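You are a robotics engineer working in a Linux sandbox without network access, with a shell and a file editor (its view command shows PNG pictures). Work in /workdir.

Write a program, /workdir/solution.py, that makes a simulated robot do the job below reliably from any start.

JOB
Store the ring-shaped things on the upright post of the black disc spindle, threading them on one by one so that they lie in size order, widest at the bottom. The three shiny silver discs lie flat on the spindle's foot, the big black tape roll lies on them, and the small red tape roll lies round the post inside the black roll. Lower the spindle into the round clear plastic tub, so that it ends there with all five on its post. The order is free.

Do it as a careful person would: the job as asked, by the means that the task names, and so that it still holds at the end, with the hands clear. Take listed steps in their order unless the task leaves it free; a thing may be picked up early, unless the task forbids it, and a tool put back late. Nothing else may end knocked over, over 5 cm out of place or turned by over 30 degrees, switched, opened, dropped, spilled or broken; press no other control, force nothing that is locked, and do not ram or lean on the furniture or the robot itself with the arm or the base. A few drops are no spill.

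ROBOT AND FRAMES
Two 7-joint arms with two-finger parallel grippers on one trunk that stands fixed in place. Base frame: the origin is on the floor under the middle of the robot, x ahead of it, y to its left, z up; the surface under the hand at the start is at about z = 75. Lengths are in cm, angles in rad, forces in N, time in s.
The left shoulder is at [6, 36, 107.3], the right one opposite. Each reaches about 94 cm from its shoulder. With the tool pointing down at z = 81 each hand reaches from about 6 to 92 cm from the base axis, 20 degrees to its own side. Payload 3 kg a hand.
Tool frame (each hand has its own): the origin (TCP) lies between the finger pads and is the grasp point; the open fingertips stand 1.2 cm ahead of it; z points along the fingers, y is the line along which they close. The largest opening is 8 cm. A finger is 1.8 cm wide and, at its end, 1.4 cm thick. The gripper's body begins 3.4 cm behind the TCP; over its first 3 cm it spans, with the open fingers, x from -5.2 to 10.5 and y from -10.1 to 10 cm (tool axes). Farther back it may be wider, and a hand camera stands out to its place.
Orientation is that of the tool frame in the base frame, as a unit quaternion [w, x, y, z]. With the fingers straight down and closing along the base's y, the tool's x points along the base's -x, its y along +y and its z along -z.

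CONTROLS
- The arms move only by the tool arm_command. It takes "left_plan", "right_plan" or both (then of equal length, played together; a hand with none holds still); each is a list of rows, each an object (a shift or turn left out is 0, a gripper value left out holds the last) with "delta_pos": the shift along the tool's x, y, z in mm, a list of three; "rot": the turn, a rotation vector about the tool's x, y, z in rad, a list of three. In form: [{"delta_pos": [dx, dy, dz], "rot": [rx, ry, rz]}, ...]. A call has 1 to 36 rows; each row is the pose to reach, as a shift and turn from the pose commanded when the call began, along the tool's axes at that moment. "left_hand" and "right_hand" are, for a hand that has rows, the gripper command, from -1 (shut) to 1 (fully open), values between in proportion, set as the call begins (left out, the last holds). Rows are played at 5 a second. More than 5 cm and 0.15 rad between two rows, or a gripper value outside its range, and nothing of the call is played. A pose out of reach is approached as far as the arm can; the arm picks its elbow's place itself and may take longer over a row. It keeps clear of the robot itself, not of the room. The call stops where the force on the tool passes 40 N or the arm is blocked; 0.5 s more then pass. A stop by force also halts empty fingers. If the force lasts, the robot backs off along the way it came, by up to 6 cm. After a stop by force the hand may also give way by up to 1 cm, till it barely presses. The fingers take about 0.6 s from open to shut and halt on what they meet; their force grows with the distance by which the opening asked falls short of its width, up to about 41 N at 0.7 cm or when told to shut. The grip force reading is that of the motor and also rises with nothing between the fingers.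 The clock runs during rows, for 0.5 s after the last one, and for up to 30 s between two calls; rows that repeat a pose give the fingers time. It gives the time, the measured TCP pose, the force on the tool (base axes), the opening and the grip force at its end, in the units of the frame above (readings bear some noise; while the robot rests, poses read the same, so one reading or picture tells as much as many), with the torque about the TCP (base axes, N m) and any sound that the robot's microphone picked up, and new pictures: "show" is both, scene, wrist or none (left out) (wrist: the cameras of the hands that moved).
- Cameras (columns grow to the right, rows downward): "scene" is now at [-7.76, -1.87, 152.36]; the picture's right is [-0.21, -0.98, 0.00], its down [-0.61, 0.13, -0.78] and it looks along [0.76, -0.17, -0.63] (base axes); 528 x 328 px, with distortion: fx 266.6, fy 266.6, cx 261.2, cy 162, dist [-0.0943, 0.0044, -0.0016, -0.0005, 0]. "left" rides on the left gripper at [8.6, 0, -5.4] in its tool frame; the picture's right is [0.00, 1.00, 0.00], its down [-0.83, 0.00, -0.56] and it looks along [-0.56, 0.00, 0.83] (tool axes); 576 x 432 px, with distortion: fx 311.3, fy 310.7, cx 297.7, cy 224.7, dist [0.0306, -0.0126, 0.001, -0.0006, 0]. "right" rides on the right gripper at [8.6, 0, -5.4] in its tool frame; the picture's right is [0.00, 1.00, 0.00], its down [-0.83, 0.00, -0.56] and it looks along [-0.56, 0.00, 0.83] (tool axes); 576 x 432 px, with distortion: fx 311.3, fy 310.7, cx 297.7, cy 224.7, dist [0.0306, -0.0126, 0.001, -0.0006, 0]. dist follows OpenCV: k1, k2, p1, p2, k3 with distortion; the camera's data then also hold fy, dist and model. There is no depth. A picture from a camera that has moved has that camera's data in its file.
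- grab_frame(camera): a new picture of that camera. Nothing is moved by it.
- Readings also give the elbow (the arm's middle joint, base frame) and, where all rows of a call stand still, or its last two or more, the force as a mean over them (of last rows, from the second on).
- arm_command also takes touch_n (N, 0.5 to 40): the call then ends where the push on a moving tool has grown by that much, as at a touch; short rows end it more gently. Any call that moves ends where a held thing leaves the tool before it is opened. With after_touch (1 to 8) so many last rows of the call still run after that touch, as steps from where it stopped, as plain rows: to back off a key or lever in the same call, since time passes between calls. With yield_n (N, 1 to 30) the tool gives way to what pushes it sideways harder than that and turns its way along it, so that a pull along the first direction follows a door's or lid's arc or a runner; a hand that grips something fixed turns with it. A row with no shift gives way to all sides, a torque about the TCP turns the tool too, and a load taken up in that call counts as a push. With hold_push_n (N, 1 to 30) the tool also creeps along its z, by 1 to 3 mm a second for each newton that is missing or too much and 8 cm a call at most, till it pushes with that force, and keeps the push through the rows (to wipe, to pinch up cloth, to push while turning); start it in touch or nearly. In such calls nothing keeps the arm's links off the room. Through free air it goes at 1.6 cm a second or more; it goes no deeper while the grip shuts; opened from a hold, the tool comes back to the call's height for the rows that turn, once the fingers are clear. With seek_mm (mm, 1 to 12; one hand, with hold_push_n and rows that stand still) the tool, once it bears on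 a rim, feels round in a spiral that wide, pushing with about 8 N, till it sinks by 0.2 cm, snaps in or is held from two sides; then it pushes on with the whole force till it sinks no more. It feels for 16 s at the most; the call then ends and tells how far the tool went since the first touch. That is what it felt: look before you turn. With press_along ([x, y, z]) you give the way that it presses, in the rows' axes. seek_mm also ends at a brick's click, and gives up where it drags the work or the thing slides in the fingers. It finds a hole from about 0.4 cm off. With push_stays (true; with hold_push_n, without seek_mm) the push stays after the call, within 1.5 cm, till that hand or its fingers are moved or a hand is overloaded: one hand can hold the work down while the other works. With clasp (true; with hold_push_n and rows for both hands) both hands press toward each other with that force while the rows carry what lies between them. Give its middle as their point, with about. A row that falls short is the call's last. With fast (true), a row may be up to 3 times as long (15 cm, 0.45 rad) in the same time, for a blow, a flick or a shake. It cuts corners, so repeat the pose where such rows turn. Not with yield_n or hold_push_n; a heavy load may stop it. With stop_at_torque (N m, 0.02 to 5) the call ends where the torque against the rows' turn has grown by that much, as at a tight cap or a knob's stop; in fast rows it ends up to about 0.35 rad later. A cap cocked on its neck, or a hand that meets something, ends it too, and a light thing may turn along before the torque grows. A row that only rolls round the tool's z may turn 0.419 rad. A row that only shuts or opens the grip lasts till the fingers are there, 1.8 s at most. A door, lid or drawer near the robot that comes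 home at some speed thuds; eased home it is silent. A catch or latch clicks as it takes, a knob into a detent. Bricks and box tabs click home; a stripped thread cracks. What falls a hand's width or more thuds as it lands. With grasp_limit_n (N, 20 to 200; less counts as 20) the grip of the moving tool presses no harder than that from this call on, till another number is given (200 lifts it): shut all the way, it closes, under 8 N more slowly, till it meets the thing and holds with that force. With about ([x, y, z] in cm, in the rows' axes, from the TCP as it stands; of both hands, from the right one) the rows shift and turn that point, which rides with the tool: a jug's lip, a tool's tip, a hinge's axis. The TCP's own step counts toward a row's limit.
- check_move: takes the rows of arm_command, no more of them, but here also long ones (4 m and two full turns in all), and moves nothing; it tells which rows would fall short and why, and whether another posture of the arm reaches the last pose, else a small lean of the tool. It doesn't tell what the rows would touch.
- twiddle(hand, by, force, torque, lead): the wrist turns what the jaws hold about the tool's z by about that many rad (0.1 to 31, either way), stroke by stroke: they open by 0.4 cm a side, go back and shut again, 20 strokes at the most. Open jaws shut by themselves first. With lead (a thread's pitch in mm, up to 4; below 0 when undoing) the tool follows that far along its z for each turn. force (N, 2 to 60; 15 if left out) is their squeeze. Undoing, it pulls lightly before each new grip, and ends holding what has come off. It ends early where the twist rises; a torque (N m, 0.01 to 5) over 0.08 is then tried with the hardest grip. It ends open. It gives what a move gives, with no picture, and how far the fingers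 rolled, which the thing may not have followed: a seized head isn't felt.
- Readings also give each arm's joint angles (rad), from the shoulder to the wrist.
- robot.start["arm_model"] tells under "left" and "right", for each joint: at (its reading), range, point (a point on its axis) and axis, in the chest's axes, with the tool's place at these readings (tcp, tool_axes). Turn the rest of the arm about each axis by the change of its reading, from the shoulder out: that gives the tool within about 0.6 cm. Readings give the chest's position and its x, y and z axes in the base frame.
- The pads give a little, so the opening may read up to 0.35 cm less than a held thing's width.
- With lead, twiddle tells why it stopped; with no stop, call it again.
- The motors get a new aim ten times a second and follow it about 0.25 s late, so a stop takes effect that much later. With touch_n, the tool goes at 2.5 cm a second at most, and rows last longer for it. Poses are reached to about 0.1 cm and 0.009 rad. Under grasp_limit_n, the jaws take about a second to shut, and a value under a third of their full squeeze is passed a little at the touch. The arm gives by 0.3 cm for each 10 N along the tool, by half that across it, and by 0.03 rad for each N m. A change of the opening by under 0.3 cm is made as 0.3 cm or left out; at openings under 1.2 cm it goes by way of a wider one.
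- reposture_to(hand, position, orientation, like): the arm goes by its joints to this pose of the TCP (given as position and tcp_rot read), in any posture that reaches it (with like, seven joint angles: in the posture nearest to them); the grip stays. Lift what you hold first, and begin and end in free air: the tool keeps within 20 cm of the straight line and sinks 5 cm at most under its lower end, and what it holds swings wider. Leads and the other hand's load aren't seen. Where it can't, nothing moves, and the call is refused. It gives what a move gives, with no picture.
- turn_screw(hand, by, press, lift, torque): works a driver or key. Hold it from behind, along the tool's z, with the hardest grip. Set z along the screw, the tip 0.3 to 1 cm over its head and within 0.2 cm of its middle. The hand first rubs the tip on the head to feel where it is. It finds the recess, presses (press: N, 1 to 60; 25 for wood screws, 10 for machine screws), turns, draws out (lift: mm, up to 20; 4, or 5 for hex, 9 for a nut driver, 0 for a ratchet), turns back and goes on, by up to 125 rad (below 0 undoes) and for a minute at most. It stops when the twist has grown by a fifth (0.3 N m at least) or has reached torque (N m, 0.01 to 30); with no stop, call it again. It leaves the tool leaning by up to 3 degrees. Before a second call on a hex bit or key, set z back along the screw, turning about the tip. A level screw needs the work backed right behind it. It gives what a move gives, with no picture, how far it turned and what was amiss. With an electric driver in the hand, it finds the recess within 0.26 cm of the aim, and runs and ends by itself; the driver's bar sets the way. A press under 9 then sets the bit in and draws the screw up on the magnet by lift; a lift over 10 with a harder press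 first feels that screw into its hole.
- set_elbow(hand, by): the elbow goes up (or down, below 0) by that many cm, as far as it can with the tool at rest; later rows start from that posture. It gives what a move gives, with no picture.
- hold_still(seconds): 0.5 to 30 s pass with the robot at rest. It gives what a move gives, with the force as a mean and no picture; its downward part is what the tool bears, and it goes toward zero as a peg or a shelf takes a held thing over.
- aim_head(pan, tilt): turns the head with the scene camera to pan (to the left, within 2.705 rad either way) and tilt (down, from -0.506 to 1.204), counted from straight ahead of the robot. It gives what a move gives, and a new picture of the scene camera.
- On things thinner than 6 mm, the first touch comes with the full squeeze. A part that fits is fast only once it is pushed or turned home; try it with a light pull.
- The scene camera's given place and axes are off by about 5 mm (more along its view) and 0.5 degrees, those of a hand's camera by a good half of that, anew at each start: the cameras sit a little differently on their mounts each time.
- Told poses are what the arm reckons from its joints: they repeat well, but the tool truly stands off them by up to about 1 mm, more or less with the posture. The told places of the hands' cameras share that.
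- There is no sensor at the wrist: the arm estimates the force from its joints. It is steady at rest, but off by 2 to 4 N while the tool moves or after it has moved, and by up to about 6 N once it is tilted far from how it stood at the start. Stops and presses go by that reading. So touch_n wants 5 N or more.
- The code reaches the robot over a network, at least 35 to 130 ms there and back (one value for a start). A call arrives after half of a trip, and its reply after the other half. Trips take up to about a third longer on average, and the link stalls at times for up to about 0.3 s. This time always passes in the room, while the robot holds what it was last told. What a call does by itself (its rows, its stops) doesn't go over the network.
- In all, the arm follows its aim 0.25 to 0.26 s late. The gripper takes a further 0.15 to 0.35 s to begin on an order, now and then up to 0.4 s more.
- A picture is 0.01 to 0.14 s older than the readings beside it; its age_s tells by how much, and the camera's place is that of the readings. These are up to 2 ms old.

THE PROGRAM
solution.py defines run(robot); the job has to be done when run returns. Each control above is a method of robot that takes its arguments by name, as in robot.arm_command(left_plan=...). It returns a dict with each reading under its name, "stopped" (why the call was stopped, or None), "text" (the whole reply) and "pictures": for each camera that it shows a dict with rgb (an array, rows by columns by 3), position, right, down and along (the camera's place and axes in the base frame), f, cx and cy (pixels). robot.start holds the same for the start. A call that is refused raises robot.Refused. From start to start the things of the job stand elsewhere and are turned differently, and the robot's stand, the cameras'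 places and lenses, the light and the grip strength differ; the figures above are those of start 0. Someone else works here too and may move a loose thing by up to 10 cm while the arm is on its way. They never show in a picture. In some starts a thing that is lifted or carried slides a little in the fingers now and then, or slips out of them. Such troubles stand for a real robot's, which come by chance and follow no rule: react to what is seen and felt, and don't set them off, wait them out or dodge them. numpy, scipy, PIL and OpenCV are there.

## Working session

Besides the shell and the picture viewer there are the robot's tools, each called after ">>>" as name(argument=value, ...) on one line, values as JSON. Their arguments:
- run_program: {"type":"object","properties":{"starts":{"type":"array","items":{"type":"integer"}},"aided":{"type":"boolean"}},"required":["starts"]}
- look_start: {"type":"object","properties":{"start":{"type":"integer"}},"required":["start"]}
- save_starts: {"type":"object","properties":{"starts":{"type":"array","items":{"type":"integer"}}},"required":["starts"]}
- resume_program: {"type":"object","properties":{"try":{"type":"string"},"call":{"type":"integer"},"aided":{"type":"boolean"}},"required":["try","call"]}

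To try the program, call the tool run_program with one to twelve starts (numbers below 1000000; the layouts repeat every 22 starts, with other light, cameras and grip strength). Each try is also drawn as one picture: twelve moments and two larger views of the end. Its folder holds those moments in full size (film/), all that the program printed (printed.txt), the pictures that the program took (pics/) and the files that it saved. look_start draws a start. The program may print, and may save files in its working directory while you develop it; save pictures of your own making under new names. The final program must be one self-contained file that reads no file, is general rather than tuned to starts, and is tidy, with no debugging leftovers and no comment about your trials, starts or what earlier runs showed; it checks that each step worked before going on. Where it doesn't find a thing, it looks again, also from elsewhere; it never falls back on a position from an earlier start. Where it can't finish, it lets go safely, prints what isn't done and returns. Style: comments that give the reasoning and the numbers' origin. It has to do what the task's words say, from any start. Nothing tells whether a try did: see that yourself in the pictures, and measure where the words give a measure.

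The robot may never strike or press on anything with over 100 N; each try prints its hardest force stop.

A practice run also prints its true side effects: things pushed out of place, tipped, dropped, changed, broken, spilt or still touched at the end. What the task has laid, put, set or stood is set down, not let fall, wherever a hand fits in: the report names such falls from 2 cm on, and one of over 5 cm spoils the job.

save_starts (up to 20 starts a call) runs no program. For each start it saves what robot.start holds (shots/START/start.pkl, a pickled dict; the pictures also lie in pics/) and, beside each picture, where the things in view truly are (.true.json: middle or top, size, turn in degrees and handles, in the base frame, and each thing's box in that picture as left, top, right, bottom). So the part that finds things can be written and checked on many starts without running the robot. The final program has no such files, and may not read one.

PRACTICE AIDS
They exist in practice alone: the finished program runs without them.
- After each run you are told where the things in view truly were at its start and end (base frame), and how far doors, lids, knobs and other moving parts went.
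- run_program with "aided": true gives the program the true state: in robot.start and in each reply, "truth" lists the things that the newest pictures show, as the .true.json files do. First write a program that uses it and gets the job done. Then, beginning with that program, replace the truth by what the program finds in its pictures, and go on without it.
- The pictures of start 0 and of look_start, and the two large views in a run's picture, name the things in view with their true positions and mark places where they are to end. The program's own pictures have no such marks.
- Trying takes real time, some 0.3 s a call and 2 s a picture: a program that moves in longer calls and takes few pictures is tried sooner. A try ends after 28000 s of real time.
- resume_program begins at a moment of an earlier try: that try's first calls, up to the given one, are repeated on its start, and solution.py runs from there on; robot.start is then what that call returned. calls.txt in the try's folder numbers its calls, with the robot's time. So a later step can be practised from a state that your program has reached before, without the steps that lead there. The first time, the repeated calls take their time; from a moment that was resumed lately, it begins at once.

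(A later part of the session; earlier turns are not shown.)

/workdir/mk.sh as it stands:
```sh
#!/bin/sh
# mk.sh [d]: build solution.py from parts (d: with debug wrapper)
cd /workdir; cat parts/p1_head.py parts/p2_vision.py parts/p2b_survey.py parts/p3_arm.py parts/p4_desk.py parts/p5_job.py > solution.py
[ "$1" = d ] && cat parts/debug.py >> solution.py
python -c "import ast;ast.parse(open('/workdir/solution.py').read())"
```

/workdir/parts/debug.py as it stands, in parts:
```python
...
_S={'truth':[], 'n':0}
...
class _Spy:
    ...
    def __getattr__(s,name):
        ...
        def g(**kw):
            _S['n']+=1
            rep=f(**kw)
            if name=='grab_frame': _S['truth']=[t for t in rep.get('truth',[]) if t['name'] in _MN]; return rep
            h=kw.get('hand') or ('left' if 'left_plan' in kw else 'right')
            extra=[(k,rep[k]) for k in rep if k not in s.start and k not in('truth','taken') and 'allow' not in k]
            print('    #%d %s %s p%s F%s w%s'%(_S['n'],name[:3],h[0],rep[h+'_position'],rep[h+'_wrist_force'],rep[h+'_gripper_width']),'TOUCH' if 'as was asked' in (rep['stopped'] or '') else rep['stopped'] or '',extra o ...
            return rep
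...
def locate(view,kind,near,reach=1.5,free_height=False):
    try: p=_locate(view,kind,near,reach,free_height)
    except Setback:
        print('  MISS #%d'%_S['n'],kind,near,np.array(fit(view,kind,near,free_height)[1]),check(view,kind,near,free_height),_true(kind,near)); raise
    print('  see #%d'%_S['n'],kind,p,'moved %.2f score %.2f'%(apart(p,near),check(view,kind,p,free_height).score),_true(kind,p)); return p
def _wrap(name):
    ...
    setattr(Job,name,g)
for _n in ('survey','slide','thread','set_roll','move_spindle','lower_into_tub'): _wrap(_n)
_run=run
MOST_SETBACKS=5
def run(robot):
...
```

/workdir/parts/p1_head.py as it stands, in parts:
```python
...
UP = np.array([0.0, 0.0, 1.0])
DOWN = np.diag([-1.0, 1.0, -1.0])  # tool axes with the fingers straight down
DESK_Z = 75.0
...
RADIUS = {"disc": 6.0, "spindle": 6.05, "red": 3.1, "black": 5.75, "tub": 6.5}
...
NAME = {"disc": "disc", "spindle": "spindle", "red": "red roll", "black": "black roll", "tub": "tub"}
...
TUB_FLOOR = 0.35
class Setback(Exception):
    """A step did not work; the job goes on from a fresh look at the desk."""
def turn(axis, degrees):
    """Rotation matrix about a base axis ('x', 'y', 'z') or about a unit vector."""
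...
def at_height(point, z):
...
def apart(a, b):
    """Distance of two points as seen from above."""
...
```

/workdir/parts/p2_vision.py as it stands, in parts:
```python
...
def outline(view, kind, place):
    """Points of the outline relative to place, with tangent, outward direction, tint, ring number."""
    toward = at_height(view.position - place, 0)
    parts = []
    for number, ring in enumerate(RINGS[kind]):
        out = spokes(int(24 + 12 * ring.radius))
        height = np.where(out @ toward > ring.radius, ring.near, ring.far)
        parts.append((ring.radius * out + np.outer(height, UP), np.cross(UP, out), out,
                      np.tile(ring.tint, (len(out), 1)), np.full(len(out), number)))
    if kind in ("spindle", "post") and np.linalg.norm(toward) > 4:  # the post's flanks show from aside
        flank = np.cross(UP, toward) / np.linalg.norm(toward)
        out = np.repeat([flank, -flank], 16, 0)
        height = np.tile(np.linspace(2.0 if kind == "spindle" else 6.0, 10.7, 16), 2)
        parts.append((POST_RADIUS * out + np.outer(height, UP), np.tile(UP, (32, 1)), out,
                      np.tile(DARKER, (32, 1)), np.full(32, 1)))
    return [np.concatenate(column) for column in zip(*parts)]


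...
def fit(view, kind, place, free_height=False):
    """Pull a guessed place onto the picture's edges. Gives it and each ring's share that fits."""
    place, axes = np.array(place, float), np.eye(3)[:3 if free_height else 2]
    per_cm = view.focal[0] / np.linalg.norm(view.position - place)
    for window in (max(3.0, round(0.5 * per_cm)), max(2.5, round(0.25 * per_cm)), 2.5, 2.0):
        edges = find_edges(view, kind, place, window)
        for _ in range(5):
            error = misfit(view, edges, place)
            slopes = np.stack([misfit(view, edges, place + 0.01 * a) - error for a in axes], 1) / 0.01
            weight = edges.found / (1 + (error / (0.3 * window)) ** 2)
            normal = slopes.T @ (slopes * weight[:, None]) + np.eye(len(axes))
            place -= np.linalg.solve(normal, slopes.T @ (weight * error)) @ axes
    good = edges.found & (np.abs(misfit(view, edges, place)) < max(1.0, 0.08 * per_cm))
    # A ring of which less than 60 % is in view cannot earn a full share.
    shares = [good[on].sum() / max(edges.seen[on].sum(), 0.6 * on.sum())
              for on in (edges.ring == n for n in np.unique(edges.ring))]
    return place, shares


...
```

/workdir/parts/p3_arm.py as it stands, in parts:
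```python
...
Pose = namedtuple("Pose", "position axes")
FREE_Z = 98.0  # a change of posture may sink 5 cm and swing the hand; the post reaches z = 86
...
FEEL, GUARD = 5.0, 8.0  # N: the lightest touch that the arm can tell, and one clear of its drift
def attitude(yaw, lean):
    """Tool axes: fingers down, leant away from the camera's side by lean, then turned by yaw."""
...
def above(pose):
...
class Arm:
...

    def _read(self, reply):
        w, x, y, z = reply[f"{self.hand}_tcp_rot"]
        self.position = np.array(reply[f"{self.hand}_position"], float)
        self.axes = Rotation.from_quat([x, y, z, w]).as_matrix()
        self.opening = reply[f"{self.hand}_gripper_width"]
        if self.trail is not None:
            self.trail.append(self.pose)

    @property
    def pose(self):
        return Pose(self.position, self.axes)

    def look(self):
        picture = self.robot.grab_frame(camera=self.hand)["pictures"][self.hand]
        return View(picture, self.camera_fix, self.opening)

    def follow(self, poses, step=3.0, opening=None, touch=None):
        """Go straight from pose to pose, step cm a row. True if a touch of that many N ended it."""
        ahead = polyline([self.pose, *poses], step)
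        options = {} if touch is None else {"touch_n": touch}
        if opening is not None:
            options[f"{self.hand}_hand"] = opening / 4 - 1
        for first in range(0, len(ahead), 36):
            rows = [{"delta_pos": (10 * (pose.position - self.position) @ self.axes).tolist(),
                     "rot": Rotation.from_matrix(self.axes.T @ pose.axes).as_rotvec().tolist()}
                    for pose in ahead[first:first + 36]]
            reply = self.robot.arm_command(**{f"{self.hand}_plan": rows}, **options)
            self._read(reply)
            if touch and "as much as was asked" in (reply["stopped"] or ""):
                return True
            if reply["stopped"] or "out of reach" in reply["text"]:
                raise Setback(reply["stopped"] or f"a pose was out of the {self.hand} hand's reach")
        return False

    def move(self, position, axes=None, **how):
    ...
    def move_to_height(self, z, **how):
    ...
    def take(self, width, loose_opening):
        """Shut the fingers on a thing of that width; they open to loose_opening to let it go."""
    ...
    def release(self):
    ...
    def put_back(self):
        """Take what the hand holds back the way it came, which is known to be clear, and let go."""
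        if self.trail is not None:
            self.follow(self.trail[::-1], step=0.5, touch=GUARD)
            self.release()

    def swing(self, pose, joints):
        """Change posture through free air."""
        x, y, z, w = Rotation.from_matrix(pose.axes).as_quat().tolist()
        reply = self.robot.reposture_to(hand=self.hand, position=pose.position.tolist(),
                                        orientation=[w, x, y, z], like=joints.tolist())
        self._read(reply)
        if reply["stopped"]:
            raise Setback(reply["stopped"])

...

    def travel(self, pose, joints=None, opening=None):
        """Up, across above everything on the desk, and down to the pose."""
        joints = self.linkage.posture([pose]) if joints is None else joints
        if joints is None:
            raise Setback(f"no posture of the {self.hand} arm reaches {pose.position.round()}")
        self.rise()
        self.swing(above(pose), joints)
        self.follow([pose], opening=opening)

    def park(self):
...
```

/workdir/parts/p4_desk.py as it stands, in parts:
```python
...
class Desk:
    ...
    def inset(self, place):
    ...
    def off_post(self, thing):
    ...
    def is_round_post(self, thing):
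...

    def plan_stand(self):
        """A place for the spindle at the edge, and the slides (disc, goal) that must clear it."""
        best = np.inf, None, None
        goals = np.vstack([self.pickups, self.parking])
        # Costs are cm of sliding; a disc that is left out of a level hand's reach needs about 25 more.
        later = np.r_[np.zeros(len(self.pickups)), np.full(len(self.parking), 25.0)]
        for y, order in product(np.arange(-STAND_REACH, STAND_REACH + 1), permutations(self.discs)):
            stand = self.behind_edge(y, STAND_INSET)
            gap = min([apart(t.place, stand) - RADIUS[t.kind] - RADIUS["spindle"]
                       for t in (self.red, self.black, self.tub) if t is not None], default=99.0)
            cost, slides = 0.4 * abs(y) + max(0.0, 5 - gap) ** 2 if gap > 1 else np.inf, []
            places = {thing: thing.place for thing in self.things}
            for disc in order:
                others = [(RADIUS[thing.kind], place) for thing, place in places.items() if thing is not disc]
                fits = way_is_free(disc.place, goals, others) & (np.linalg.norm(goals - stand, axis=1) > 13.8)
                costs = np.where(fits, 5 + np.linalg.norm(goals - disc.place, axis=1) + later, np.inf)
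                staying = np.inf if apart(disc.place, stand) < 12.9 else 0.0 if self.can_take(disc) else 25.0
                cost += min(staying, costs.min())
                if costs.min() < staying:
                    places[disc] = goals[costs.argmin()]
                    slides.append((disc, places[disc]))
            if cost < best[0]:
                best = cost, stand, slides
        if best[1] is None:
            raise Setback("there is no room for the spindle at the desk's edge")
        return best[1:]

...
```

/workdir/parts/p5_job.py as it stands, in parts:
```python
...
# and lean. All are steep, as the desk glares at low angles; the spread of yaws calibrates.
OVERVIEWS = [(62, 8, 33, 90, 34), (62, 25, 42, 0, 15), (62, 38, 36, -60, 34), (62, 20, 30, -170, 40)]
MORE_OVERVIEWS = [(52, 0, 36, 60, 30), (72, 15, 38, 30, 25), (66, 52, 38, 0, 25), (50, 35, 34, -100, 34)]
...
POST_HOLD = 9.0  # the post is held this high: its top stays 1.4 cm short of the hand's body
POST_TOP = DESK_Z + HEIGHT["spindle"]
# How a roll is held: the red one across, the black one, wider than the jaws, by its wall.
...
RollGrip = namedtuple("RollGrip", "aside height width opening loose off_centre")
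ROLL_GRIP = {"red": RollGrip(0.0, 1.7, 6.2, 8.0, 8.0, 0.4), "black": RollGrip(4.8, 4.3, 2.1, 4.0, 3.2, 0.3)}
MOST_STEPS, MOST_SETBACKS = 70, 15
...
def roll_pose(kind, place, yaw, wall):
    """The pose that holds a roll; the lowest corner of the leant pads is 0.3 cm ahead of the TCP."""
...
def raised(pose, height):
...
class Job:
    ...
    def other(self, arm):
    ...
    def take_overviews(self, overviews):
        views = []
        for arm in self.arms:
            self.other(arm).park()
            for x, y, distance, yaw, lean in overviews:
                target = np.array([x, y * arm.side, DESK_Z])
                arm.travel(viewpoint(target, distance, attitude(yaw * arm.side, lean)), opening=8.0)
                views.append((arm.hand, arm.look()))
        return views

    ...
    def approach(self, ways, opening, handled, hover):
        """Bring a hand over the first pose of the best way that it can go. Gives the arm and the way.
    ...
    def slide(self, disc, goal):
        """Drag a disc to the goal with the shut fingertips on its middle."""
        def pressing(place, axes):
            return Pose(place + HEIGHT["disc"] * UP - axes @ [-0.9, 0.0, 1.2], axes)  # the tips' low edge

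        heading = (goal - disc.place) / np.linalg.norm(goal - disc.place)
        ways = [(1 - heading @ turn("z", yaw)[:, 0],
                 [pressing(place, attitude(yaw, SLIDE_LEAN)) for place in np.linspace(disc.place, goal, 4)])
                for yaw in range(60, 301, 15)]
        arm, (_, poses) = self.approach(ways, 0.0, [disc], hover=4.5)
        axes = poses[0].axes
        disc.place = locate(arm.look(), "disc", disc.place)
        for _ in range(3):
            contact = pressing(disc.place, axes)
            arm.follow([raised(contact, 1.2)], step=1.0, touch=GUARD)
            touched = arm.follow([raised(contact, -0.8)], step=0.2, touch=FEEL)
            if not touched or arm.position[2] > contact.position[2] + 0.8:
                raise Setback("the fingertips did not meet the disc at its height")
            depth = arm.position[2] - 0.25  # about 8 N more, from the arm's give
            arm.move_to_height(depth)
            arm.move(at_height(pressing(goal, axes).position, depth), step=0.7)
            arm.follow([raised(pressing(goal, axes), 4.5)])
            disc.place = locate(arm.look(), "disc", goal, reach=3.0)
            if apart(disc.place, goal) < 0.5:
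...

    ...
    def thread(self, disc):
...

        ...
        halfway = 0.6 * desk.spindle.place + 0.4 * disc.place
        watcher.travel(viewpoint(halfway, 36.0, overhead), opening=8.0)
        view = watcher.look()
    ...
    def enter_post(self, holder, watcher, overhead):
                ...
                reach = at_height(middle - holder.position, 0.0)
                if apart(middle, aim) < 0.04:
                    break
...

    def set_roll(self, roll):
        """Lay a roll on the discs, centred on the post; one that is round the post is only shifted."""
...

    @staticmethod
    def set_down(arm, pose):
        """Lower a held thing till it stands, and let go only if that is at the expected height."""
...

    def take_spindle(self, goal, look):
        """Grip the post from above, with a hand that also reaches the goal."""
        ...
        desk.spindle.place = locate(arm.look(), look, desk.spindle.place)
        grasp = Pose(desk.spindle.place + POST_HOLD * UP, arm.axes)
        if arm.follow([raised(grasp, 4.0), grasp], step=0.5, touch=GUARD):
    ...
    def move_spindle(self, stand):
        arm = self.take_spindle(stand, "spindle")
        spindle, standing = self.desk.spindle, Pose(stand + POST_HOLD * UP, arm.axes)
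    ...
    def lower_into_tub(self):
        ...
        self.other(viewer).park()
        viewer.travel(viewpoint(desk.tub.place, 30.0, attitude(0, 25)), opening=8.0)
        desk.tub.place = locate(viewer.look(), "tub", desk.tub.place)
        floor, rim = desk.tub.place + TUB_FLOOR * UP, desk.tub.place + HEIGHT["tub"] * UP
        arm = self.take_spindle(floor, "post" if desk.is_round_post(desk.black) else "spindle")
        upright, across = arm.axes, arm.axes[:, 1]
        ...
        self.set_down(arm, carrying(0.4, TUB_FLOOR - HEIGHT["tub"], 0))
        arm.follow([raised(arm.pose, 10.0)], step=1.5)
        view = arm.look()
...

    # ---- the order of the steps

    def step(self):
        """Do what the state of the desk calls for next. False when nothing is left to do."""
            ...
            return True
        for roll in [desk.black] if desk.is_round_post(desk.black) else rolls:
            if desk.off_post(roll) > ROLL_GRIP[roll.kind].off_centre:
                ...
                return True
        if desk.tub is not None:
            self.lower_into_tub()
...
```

View /workdir/my/a.png

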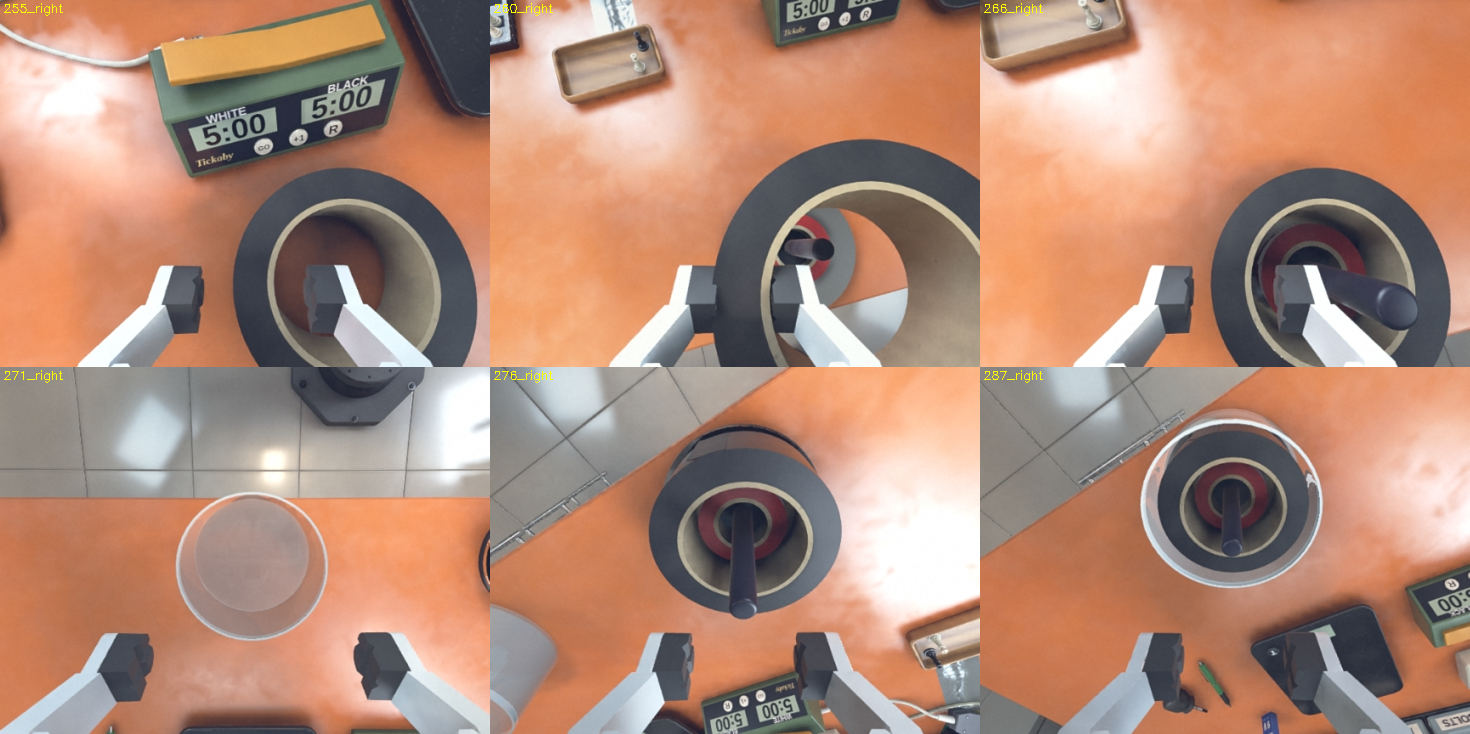

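```bash
cd /workdir && python - <<'E'
def sub(f,*pairs):
    s=open(f).read()
    for a,b in pairs:
        assert s.count(a)==1,(f,a,s.count(a))
        s=s.replace(a,b)
    open(f,'w').write(s)
def cut(f,a,b,new):
    s=open(f).read(); i=s.index(a); j=s.index(b,i) if b else len(s); open(f,'w').write(s[:i]+new+s[j:])
import inspect
open('my/ed.py','w').write('''def sub(f,*pairs):
    f='/workdir/parts/'+f; s=open(f).read()
    for a,b in pairs:
        assert s.count(a)==1,(f,a,s.count(a))
        s=s.replace(a,b)
    open(f,'w').write(s)
def cut(f,a,b,new):
    f='/workdir/parts/'+f; s=open(f).read(); i=s.index(a); j=s.index(b,i) if b else len(s); open(f,'w').write(s[:i]+new+s[j:])
''')
exec(open('my/ed.py').read())
sub('p2_vision.py',
('''    # A ring of which less than 60 % is in view cannot earn a full share.
    shares = [good[on].sum() / max(edges.seen[on].sum(), 0.6 * on.sum())''','''    # A ring of which less than a third is in view cannot earn a full share.
    shares = [good[on].sum() / max(edges.seen[on].sum(), on.sum() / 3)'''),
('np.linspace(2.0 if kind == "spindle" else 6.0, 10.7, 16)','np.linspace(2.0 if kind == "spindle" else 5.0, 10.5, 16)'))
cut('p3_arm.py','    def _read','    @property','''    def _read(self, reply):
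        w, x, y, z = reply[f"{self.hand}_tcp_rot"]
        self.position = np.array(reply[f"{self.hand}_position"], float)
        self.axes = Rotation.from_quat([x, y, z, w]).as_matrix()
        self.opening = reply[f"{self.hand}_gripper_width"]

''')
cut('p3_arm.py','        for first in range(0, len(ahead), 36):','            if touch and','''        while ahead:
            stretch, ahead = ahead[:36], ahead[36:]
            rows = [{"delta_pos": (10 * (pose.position - self.position) @ self.axes).tolist(),
                     "rot": Rotation.from_matrix(self.axes.T @ pose.axes).as_rotvec().tolist()}
                    for pose in stretch]
            reply = self.robot.arm_command(**{f"{self.hand}_plan": rows}, **options)
            self._read(reply)
            if self.trail is not None:
                reached = np.argmin([np.linalg.norm(pose.position - self.position) for pose in stretch])
                self.trail += stretch[:reached + 1]
''')
cut('p3_arm.py','            self.follow(self.trail[::-1]','    def swing','''            taken = self.trail[0]
            self.follow(self.trail[::-1], step=1.6, touch=GUARD)
            if np.linalg.norm(self.position - taken.position) > 2.0:
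                raise Setback("a held thing could not be taken back")
            self.release()

''')
cut('p3_arm.py','        reply = self.robot.reposture_to','        self._read(reply)','''        goal = {"hand": self.hand, "position": pose.position.tolist(), "orientation": [w, x, y, z]}
        try:
            reply = self.robot.reposture_to(**goal, like=joints.tolist())
        except self.robot.Refused:  # its search for a way does not always succeed at once
            reply = self.robot.reposture_to(**goal, like=joints.tolist())
''')
sub('p3_arm.py',('''        self.follow([pose], opening=opening)
''','''        if pose.position[2] < FREE_Z or abs(opening - self.opening) > 0.3:
            self.follow([pose], opening=opening)
'''),('def travel(self, pose, joints=None, opening=None)','def travel(self, pose, joints=None, opening=8.0)'))
sub('p5_job.py',('(62, 20, 30, -170, 40)','(62, 20, 33, -130, 36)'),
('attitude(yaw * arm.side, lean)), opening=8.0)','attitude(yaw * arm.side, lean)))'),
('36.0, overhead), opening=8.0)','36.0, overhead))'),('attitude(0, 25)), opening=8.0)','attitude(0, 25)))'),
('''            arm.move(at_height(pressing(goal, axes).position, depth), step=0.7)
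            arm.follow([raised(pressing(goal, axes), 4.5)])''','''            beyond = goal + 0.09 * (goal - disc.place)  # the disc lags by about a tenth of the way
            arm.move(at_height(pressing(beyond, axes).position, depth), step=0.7)
            arm.follow([raised(arm.pose, 5.0)])'''),
('apart(middle, aim) < 0.04','apart(middle, aim) < 0.07'))
cut('p5_job.py','    def set_roll','    @staticmethod','''    def measure_load(self, view):
        """Measure the spindle and the rolls round its post in a view from high above."""
        desk = self.desk
        rolls = list(filter(desk.is_round_post, (desk.red, desk.black)))
        desk.spindle.place = locate(view, "post" if desk.black in rolls else "spindle", desk.spindle.place)
        for roll in rolls[-1:]:
            roll.place = locate(view, roll.kind, roll.place, free_height=True)

    def inspect(self, arm):
        self.other(arm).park()
        arm.travel(Pose(self.desk.spindle.place + LOOK_HEIGHT * UP, DOWN))
        view = arm.look()
        self.measure_load(view)
        return view

    def move_roll(self, roll, goal):
        """Lay a roll at the goal, which is on the desk or on the discs round the post."""
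        desk, grip = self.desk, ROLL_GRIP[roll.kind]
        to_post = (desk.spindle.place - roll.place) * desk.is_round_post(roll)
        ways = []
        for yaw, twist, wall in product(range(60, 301, 15), (0, -40, 40, -80, 80), (-1, 1) if grip.aside else (0,)):
            poses = [roll_pose(roll.kind, roll.place, yaw, wall), roll_pose(roll.kind, goal, yaw + twist, wall)]
            # Round the post, the hand belongs on the side where the post leaves it the most room.
            cost = 0.005 * abs(yaw - 180) + 0.01 * abs(twist) + 10 * to_post @ turn("z", yaw) @ [1, wall, 0]
            ways.append((cost, poses, yaw, wall))
        handled = [roll, *filter(desk.is_round_post, (desk.spindle, desk.red))]
        arm, (_, (_, laying), yaw, wall) = self.approach(ways, grip.opening, handled, hover=4.0)
        roll.place = locate(arm.look(), roll.kind, roll.place, free_height=True)
        grasp = roll_pose(roll.kind, at_height(roll.place, max(DESK_Z, roll.place[2])), yaw, wall)
        if arm.follow([raised(grasp, 3.0), grasp], step=0.5, touch=GUARD):
            raise Setback(f"the hand met something on its way to the {NAME[roll.kind]}")
        arm.take(grip.width, grip.loose)
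        hold = (roll.place - arm.position) @ arm.axes

        # The black roll stops 2 cm short, where the inner finger does not hide the post.
        short = at_height(laying.axes[:, 2], 0.0) * (2.8 if grip.aside else 0.0)
        over = Pose(laying.position - short + (POST_TOP + 1.5 - goal[2]) * UP, laying.axes)
        arm.follow([Pose(at_height(arm.position, over.position[2]), arm.axes), over], step=1.5)
        view = arm.look()  # it shows the roll as it now sits in the fingers, and the post through it
        held = locate(view, roll.kind, arm.position + arm.axes @ hold, free_height=True)
        if apart(goal, desk.spindle.place) < 1:
            desk.spindle.place = locate(view, "post", desk.spindle.place, reach=1.0)
            goal = at_height(desk.spindle.place, goal[2])
        laying = Pose(arm.position + goal - held, arm.axes)
        arm.move(at_height(laying.position, arm.position[2]), step=1.0)
        self.set_down(arm, laying)
        roll.place = goal
        arm.follow([raised(arm.pose, 12.0)], step=1.0)
        self.inspect(arm)

''')
cut('p5_job.py','    def take_spindle','        grasp = Pose(desk.spindle','''    def take_spindle(self, goal):
        """Grip the post from above, with a hand that also reaches the goal."""
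        desk = self.desk
        ways = [(0.005 * abs(yaw), [Pose(place + POST_HOLD * UP, attitude(yaw, 0)) for place in (desk.spindle.place, goal)])
                for yaw in range(-90, 91, 15)]
        hover = LOOK_HEIGHT - POST_HOLD if desk.is_round_post(desk.black) else 5.0
        arm, _ = self.approach(ways, 4.0, [*filter(desk.is_round_post, desk.things), desk.tub], hover)
        self.measure_load(arm.look())
''')
sub('p5_job.py',('self.take_spindle(stand, "spindle")','self.take_spindle(stand)'),
('self.take_spindle(floor, "post" if desk.is_round_post(desk.black) else "spindle")','self.take_spindle(floor)'),
('POST_TOP = DESK_Z','LOOK_HEIGHT = 25.0  # from a TCP this high, the post\'s top shows against the rolls\' light insides\nPOST_TOP = DESK_Z'))
cut('p5_job.py','        arm.follow([raised(arm.pose, 10.0)], step=1.5)','    # ---- the order','''        arm.move_to_height(floor[2] + LOOK_HEIGHT, step=1.5)
        view = arm.look()
        desk.tub.place = locate(view, "tub", desk.tub.place)
        shift = desk.tub.place + TUB_FLOOR * UP - desk.spindle.place
        for thing in list(filter(desk.is_round_post, desk.things)):
            thing.place = thing.place + shift
        self.measure_load(view)

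''')
cut('p5_job.py','        for roll in [desk.black] if','        if desk.tub is not None:','''        if desk.is_round_post(desk.black):
            if not self.lies_well(desk.black):  # it comes off again, as it may rest on the red one
                self.move_roll(desk.black, desk.roomiest_spot(desk.black))
                return True
        else:
            for roll in rolls:
                if not self.lies_well(roll):
                    self.move_roll(roll, at_height(desk.spindle.place, self.stack_z))
                    return True
''')
sub('p5_job.py',('''    def step(self):''','''    def lies_well(self, roll):
        return self.desk.off_post(roll) < ROLL_GRIP[roll.kind].off_centre and roll.place[2] < self.stack_z + 0.6

    def step(self):'''),('8.0, 8.0, 0.4)','8.0, 8.0, 0.45)'),('3.2, 0.3)','3.2, 0.4)'))
sub('p4_desk.py',('''    def plan_stand(self):''','''    def roomiest_spot(self, moved):
        """A free place for a thing: far from the edge and from others, yet near the middle."""
        def merit(spot):
            gaps = [apart(spot, thing.place) - RADIUS[thing.kind] for thing in self.things if thing is not moved]
            return min(self.inset(spot), *gaps, 12.0) - 0.05 * abs(spot[1])

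        return max(self.parking, key=merit).copy()

    def plan_stand(self):'''))
sub('debug.py',("'set_roll'","'move_roll'"),("if name=='grab_frame': ","if name=='grab_frame': _S['g']=_S.get('g',0)+1; _S['pic']=_S['n']+_S['g']-1; "),
("'  MISS #%d'%_S['n']","'  MISS #%d pic%d'%(_S['n'],_S['pic'])"),("'  see #%d'%_S['n']","'  see #%d pic%d'%(_S['n'],_S['pic'])"),("and 'allow' not in k","and 'allow' not in k and 'mean' not in k and 'stopped' not in k"),('MOST_SETBACKS=5','MOST_SETBACKS=4'))
E
./mk.sh d
```

```text
(no output)
```

>>> run_program(starts=[0,2,3,4,5,6], aided=true)

```text
start 0: the program ran to its end; ended at 463 s after 240 calls; force stops 0; side effects: none; picture: runs/018_start0/film.png
truly, at the start (base frame, cm): blank disc middle [54.2, 30.2, 75.1], turned 116.0 degrees; disc spindle middle [67.5, 10.0, 80.5], turned -90.0 degrees; blank disc middle [54.5, 9.0, 75.1], turned -90.0 degrees; blank disc middle [54.5, -7.0, 75.1], turned -90.0 degrees; duct tape middle [67.5, -7.0, 77.4], turned -90.0 degrees; insulating tape middle [70.3, 37.4, 75.9], turned -172.0 degrees; clear disc tub middle [60.8, -29.2, 78.6], turned -142.0 degrees; clock reset key middle [76.5, -10.0, 76.7], slid to -0.0 (shut 0.0, open 0.2); clock lever middle [80.8, -7.0, 80.0], turned to 3.5 degrees (shut -4.0, open 4.0); clock plus one minute key middle [76.5, -7.6, 76.7], slid to -0.0 (shut 0.0, open 0.2); clock start and pause key middle [76.5, -5.2, 76.7], slid to -0.0 (shut 0.0, open 0.2); chess clock middle [79.5, -7.0, 77.3], turned -90.0 degrees; kitchen scale tare button middle [76.9, -32.5, 76.9], slid to -0.0 (shut 0.0, open 0.2); kitchen scale middle [85.5, -27.0, 75.9], turned -90.0 degrees
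truly, at the end (base frame, cm): blank disc middle [60.8, -28.9, 76.3], turned 115.0 degrees; disc spindle middle [60.8, -28.9, 80.9], turned -90.0 degrees; duct tape middle [61.0, -28.9, 78.7], turned -91.0 degrees; insulating tape middle [60.8, -28.9, 77.3], turned -170.0 degrees; clear disc tub middle [60.8, -28.8, 78.6], turned -142.0 degrees
truly, parts that move: clock reset key slides from 0 (shut) to 2 (open) mm: -0 at the start, -0 to -0 on the way, -0 at the end; clock lever turns from -4 (shut) to 4 (open) degrees: 3.5 at the start, 3.5 to 3.5 on the way, 3.5 at the end; clock plus one minute key slides from 0 (shut) to 2 (open) mm: -0 at the start, -0 to -0 on the way, -0 at the end; clock start and pause key slides from 0 (shut) to 2 (open) mm: -0 at the start, -0 to -0 on the way, -0 at the end; kitchen scale tare button slides from 0 (shut) to 2 (open) mm: -0 at the start, -0 to -0 on the way, -0 at the end; tester clear key slides from 0 (shut) to 2 (open) mm: -0 at the start, -0 to -0 on the way, -0 at the end; top desk pedestal drawer slides from 0 (shut) to 455 (open) mm: 0 at the start, 0 to 0 on the way, 0 at the end; far chessboard half turns from 180 (shut) to 0 (open) degrees: -0 at the start, -0 to -0 on the way, -0 at the end
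#185 Setback: the post is not where it was expected

start 2: the program ran to its end; ended at 634 s after 281 calls; force stops 0; side effects: insulating tape tipped; insulating tape is still touched; picture: runs/018_start2/film.png
truly, at the start (base frame, cm): blank disc middle [59.0, 25.7, 75.1], turned 155.0 degrees; disc spindle middle [72.5, 5.0, 80.5], turned -90.0 degrees; blank disc middle [59.5, 4.0, 75.1], turned -90.0 degrees; blank disc middle [57.5, -9.5, 75.1], turned 87.0 degrees; duct tape middle [71.0, -20.4, 77.4], turned -74.0 degrees; insulating tape middle [78.3, 43.1, 75.9], turned 168.0 degrees; clear disc tub middle [59.2, -37.7, 78.6], turned 162.0 degrees; clock reset key middle [81.5, -15.0, 76.7], slid to -0.0 (shut 0.0, open 0.2); clock plus one minute key middle [81.5, -12.6, 76.7], slid to -0.0 (shut 0.0, open 0.2); kitchen scale tare button middle [81.9, -37.5, 76.9], slid to -0.0 (shut 0.0, open 0.2); clock lever middle [85.8, -12.0, 80.0], turned to 3.5 degrees (shut -4.0, open 4.0); clock start and pause key middle [81.5, -10.2, 76.7], slid to -0.0 (shut 0.0, open 0.2); spare white queen middle [82.2, 10.5, 76.5], turned -90.0 degrees; wooden piece tray middle [83.2, 13.5, 75.7], turned -86.0 degrees; chess clock middle [84.5, -12.0, 77.3], turned -90.0 degrees
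truly, at the end (base frame, cm): blank disc middle [59.5, -3.0, 75.9], turned 154.0 degrees; disc spindle middle [59.5, -3.0, 80.5], turned -90.0 degrees; blank disc middle [59.4, -3.0, 75.6], turned -91.0 degrees; blank disc middle [59.5, -3.0, 75.8], turned 88.0 degrees; duct tape middle [59.5, -2.9, 78.3], turned -35.0 degrees; insulating tape middle [43.3, 42.1, 106.5], turned 1.0 degrees; clear disc tub middle [59.2, -37.7, 78.6], turned 162.0 degrees
truly, parts that move: clock reset key slides from 0 (shut) to 2 (open) mm: -0 at the start, -0 to -0 on the way, -0 at the end; clock plus one minute key slides from 0 (shut) to 2 (open) mm: -0 at the start, -0 to -0 on the way, -0 at the end; kitchen scale tare button slides from 0 (shut) to 2 (open) mm: -0 at the start, -0 to -0 on the way, -0 at the end; clock lever turns from -4 (shut) to 4 (open) degrees: 3.5 at the start, 3.5 to 3.5 on the way, 3.5 at the end; clock start and pause key slides from 0 (shut) to 2 (open) mm: -0 at the start, -0 to -0 on the way, -0 at the end; far chessboard half turns from 180 (shut) to 0 (open) degrees: -0 at the start, -0 to -0 on the way, -0 at the end; carton lid turns from 0 (shut) to 150 (open) degrees: -0 at the start, -0 to -0 on the way, -0 at the end; tester clear key slides from 0 (shut) to 2 (open) mm: -0 at the start, -0 to -0 on the way, -0 at the end
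#157 Setback: the post is not where it was expected
#159 Setback: stopped in row 8 (left hand): the held thing left the tool; the commanded pose is now the measured one
#189 Setback: stopped in row 9 (left hand): the held thing left the tool; the commanded pose is now the measured one
#217 Setback: stopped in row 5 (left hand): the held thing left the tool; the commanded pose is now the measured one
#280 Setback: the post is not where it was expected

start 3: the program ran to its end; ended at 523 s after 280 calls; force stops 0; side effects: none; picture: runs/018_start3/film.png
truly, at the start (base frame, cm): blank disc middle [58.8, 26.3, 75.1], turned 76.0 degrees; disc spindle middle [67.5, 0.0, 80.5], turned -90.0 degrees; blank disc middle [54.5, -1.0, 75.1], turned -90.0 degrees; blank disc middle [53.2, -15.2, 75.1], turned 12.0 degrees; duct tape middle [68.6, -18.4, 77.4], turned 179.0 degrees; insulating tape middle [62.5, 39.3, 75.9], turned 22.0 degrees; clear disc tub middle [54.9, -35.9, 78.6], turned -163.0 degrees; spare white queen middle [77.2, 5.5, 76.5], turned -90.0 degrees; wooden piece tray middle [78.2, 8.5, 75.7], turned -86.0 degrees; spare black queen middle [79.7, 4.7, 76.5], turned -90.0 degrees
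truly, at the end (base frame, cm): blank disc middle [54.3, -3.0, 75.9], turned 75.0 degrees; disc spindle middle [54.3, -3.0, 80.5], turned -90.0 degrees; blank disc middle [54.3, -3.0, 75.6], turned -91.0 degrees; blank disc middle [54.3, -3.0, 75.8], turned 12.0 degrees; duct tape middle [54.3, -2.9, 78.3], turned 179.0 degrees; insulating tape middle [54.3, -3.0, 76.9], turned 22.0 degrees; clear disc tub middle [54.9, -35.9, 78.6], turned -163.0 degrees
truly, parts that move: clock lever turns from -4 (shut) to 4 (open) degrees: 3.5 at the start, 3.5 to 3.5 on the way, 3.5 at the end; tester ping key slides from 0 (shut) to 2 (open) mm: -0 at the start, -0 to -0 on the way, -0 at the end; tester clear key slides from 0 (shut) to 2 (open) mm: -0 at the start, -0 to -0 on the way, -0 at the end; kitchen scale tare button slides from 0 (shut) to 2 (open) mm: -0 at the start, -0 to -0 on the way, -0 at the end; clock start and pause key slides from 0 (shut) to 2 (open) mm: -0 at the start, -0 to -0 on the way, -0 at the end; clock reset key slides from 0 (shut) to 2 (open) mm: -0 at the start, -0 to -0 on the way, -0 at the end; clock plus one minute key slides from 0 (shut) to 2 (open) mm: -0 at the start, -0 to -0 on the way, -0 at the end; far chessboard half turns from 180 (shut) to 0 (open) degrees: -0 at the start, -0 to -0 on the way, -0 at the end
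#176 Setback: the post is not where it was expected
#201 Setback: the post is not where it was expected
#227 Setback: the post is not where it was expected
#253 Setback: the post is not where it was expected
#279 Setback: the post is not where it was expected

start 4: the program ran to its end; ended at 760 s after 372 calls; force stops 0; side effects: none; picture: runs/018_start4/film.png
truly, at the start (base frame, cm): blank disc middle [62.5, 15.3, 75.1], turned -171.0 degrees; disc spindle middle [67.5, 0.0, 80.5], turned -90.0 degrees; blank disc middle [54.5, -1.0, 75.1], turned -90.0 degrees; blank disc middle [54.5, -17.0, 75.1], turned -90.0 degrees; duct tape middle [67.5, -17.0, 77.4], turned -90.0 degrees; insulating tape middle [63.2, 27.8, 75.9], turned 170.0 degrees; clear disc tub middle [61.2, -39.5, 78.6], turned -61.0 degrees; spare white queen middle [77.2, 5.5, 76.5], turned -90.0 degrees; wooden piece tray middle [78.2, 8.5, 75.7], turned -86.0 degrees; spare black queen middle [79.7, 4.7, 76.5], turned -90.0 degrees; white rook middle [84.6, 19.6, 77.0], turned -98.0 degrees; white knight middle [84.6, 21.1, 77.0], turned 4.0 degrees; white bishop middle [84.6, 22.7, 77.1], turned -64.0 degrees; white king middle [84.6, 24.2, 77.3], turned -90.0 degrees; white pawn middle [86.1, 19.6, 76.8], turned -62.0 degrees; white queen middle [84.6, 25.8, 77.2], turned -78.0 degrees
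truly, at the end (base frame, cm): blank disc middle [54.3, -7.1, 75.9], turned -173.0 degrees; disc spindle middle [54.3, -7.1, 80.5], turned -90.0 degrees; blank disc middle [54.3, -7.1, 75.6], turned -91.0 degrees; blank disc middle [54.3, -7.1, 75.8], turned -90.0 degrees; duct tape middle [54.2, -7.0, 78.3], turned -143.0 degrees; insulating tape middle [54.4, -7.0, 76.9], turned 170.0 degrees; clear disc tub middle [61.2, -39.5, 78.6], turned -61.0 degrees
truly, parts that move: kitchen scale tare button slides from 0 (shut) to 2 (open) mm: -0 at the start, -0 to -0 on the way, -0 at the end; clock reset key slides from 0 (shut) to 2 (open) mm: -0 at the start, -0 to -0 on the way, -0 at the end; clock start and pause key slides from 0 (shut) to 2 (open) mm: -0 at the start, -0 to -0 on the way, -0 at the end; clock plus one minute key slides from 0 (shut) to 2 (open) mm: -0 at the start, -0 to -0 on the way, -0 at the end; clock lever turns from -4 (shut) to 4 (open) degrees: 3.5 at the start, 3.5 to 3.5 on the way, 3.5 at the end; far chessboard half turns from 180 (shut) to 0 (open) degrees: -0 at the start, -0 to -0 on the way, -0 at the end; carton lid turns from 0 (shut) to 150 (open) degrees: -0 at the start, -0 to -0 on the way, -0 at the end; tester ping key slides from 0 (shut) to 2 (open) mm: -0 at the start, -0 to -0 on the way, -0 at the end
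#181 Setback: the post is not where it was expected
#224 Setback: the post is not where it was expected
#276 Setback: the post is not where it was expected
#319 Setback: the post is not where it was expected
#371 Setback: the post is not where it was expected

start 5: the program ran to its end; ended at 663 s after 318 calls; force stops 0; side effects: none; picture: runs/018_start5/film.png
truly, at the start (base frame, cm): blank disc middle [49.8, 29.9, 75.1], turned 161.0 degrees; disc spindle middle [62.5, 5.0, 80.5], turned -90.0 degrees; blank disc middle [48.0, 11.3, 75.1], turned -168.0 degrees; blank disc middle [47.3, -2.9, 75.1], turned -90.0 degrees; duct tape middle [62.5, -12.0, 77.4], turned -90.0 degrees; insulating tape middle [65.2, 24.9, 75.9], turned -145.0 degrees; clear disc tub middle [59.9, -27.3, 78.6], turned -13.0 degrees; spare white queen middle [72.2, 10.5, 76.5], turned -90.0 degrees; wooden piece tray middle [73.2, 13.5, 75.7], turned -86.0 degrees; spare black queen middle [74.7, 9.7, 76.5], turned -90.0 degrees; white rook middle [79.6, 24.6, 77.0], turned -98.0 degrees; clock reset key middle [71.5, -15.0, 76.7], slid to -0.0 (shut 0.0, open 0.2); white knight middle [79.6, 26.1, 77.0], turned 4.0 degrees; white bishop middle [79.6, 27.7, 77.1], turned -64.0 degrees; clock lever middle [75.8, -12.0, 80.0], turned to 3.5 degrees (shut -4.0, open 4.0); white king middle [79.6, 29.2, 77.3], turned -90.0 degrees
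truly, at the end (base frame, cm): blank disc middle [59.9, -26.9, 76.3], turned 162.0 degrees; disc spindle middle [60.0, -26.9, 80.9], turned -90.0 degrees; duct tape middle [60.0, -26.8, 78.7], turned -90.0 degrees; insulating tape middle [60.0, -26.8, 77.3], turned -146.0 degrees; clear disc tub middle [60.0, -26.8, 78.6], turned -13.0 degrees; kitchen scale tare button middle [71.9, -37.5, 76.9], slid to -0.0 (shut 0.0, open 0.2)
truly, parts that move: clock reset key slides from 0 (shut) to 2 (open) mm: -0 at the start, -0 to -0 on the way, -0 at the end; clock lever turns from -4 (shut) to 4 (open) degrees: 3.5 at the start, 3.5 to 3.5 on the way, 3.5 at the end; clock plus one minute key slides from 0 (shut) to 2 (open) mm: -0 at the start, -0 to -0 on the way, -0 at the end; clock start and pause key slides from 0 (shut) to 2 (open) mm: -0 at the start, -0 to -0 on the way, -0 at the end; kitchen scale tare button slides from 0 (shut) to 2 (open) mm: -0 at the start, -0 to -0 on the way, -0 at the end; tester clear key slides from 0 (shut) to 2 (open) mm: -0 at the start, -0 to -0 on the way, -0 at the end; far chessboard half turns from 180 (shut) to 0 (open) degrees: -0 at the start, -0 to -0 on the way, -0 at the end; carton lid turns from 0 (shut) to 150 (open) degrees: -0 at the start, -0 to -0 on the way, -0 at the end
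#176 Setback: the post is not where it was expected
#219 Setback: the post is not where it was expected
#263 Setback: the post is not where it was expected

start 6: the program ran to its end; ended at 676 s after 329 calls; force stops 0; side effects: none; picture: runs/018_start6/film.png
truly, at the start (base frame, cm): blank disc middle [55.9, 30.4, 75.1], turned 111.0 degrees; disc spindle middle [67.5, 10.0, 80.5], turned -90.0 degrees; blank disc middle [53.4, 11.2, 75.1], turned 87.0 degrees; blank disc middle [54.5, -7.0, 75.1], turned -90.0 degrees; duct tape middle [67.5, -7.0, 77.4], turned -90.0 degrees; insulating tape middle [70.8, 49.4, 75.9], turned 112.0 degrees; clear disc tub middle [56.0, -33.5, 78.6], turned 60.0 degrees; clock reset key middle [76.5, -10.0, 76.7], slid to -0.0 (shut 0.0, open 0.2); clock lever middle [80.8, -7.0, 80.0], turned to 3.5 degrees (shut -4.0, open 4.0); clock plus one minute key middle [76.5, -7.6, 76.7], slid to -0.0 (shut 0.0, open 0.2); clock start and pause key middle [76.5, -5.2, 76.7], slid to -0.0 (shut 0.0, open 0.2); chess clock middle [79.5, -7.0, 77.3], turned -90.0 degrees; spare white queen middle [77.2, 15.5, 76.5], turned -90.0 degrees; wooden piece tray middle [78.2, 18.5, 75.7], turned -86.0 degrees; kitchen scale tare button middle [76.9, -32.5, 76.9], slid to -0.0 (shut 0.0, open 0.2); spare black queen middle [79.7, 14.7, 76.5], turned -90.0 degrees
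truly, at the end (base frame, cm): blank disc middle [54.2, 2.2, 75.9], turned 111.0 degrees; disc spindle middle [54.2, 2.1, 80.5], turned -90.0 degrees; blank disc middle [54.1, 2.1, 75.6], turned 88.0 degrees; blank disc middle [54.2, 2.1, 75.8], turned -89.0 degrees; duct tape middle [54.2, 2.1, 78.3], turned -88.0 degrees; insulating tape middle [54.1, 2.1, 76.9], turned 111.0 degrees; clear disc tub middle [56.0, -33.5, 78.6], turned 60.0 degrees
truly, parts that move: clock reset key slides from 0 (shut) to 2 (open) mm: -0 at the start, -0 to -0 on the way, -0 at the end; clock lever turns from -4 (shut) to 4 (open) degrees: 3.5 at the start, 3.5 to 3.5 on the way, 3.5 at the end; clock plus one minute key slides from 0 (shut) to 2 (open) mm: -0 at the start, -0 to -0 on the way, -0 at the end; clock start and pause key slides from 0 (shut) to 2 (open) mm: -0 at the start, -0 to -0 on the way, -0 at the end; kitchen scale tare button slides from 0 (shut) to 2 (open) mm: -0 at the start, -0 to -0 on the way, -0 at the end; top desk pedestal drawer slides from 0 (shut) to 455 (open) mm: 0 at the start, 0 to 0 on the way, 0 at the end; tester ping key slides from 0 (shut) to 2 (open) mm: -0 at the start, -0 to -0 on the way, -0 at the end; far chessboard half turns from 180 (shut) to 0 (open) degrees: -0 at the start, -0 to -0 on the way, -0 at the end
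#22 Setback: the disc is not where it was expected
#197 Setback: the post is not where it was expected
#240 Setback: the post is not where it was expected
#284 Setback: the post is not where it was expected
#328 Setback: the post is not where it was expected
```

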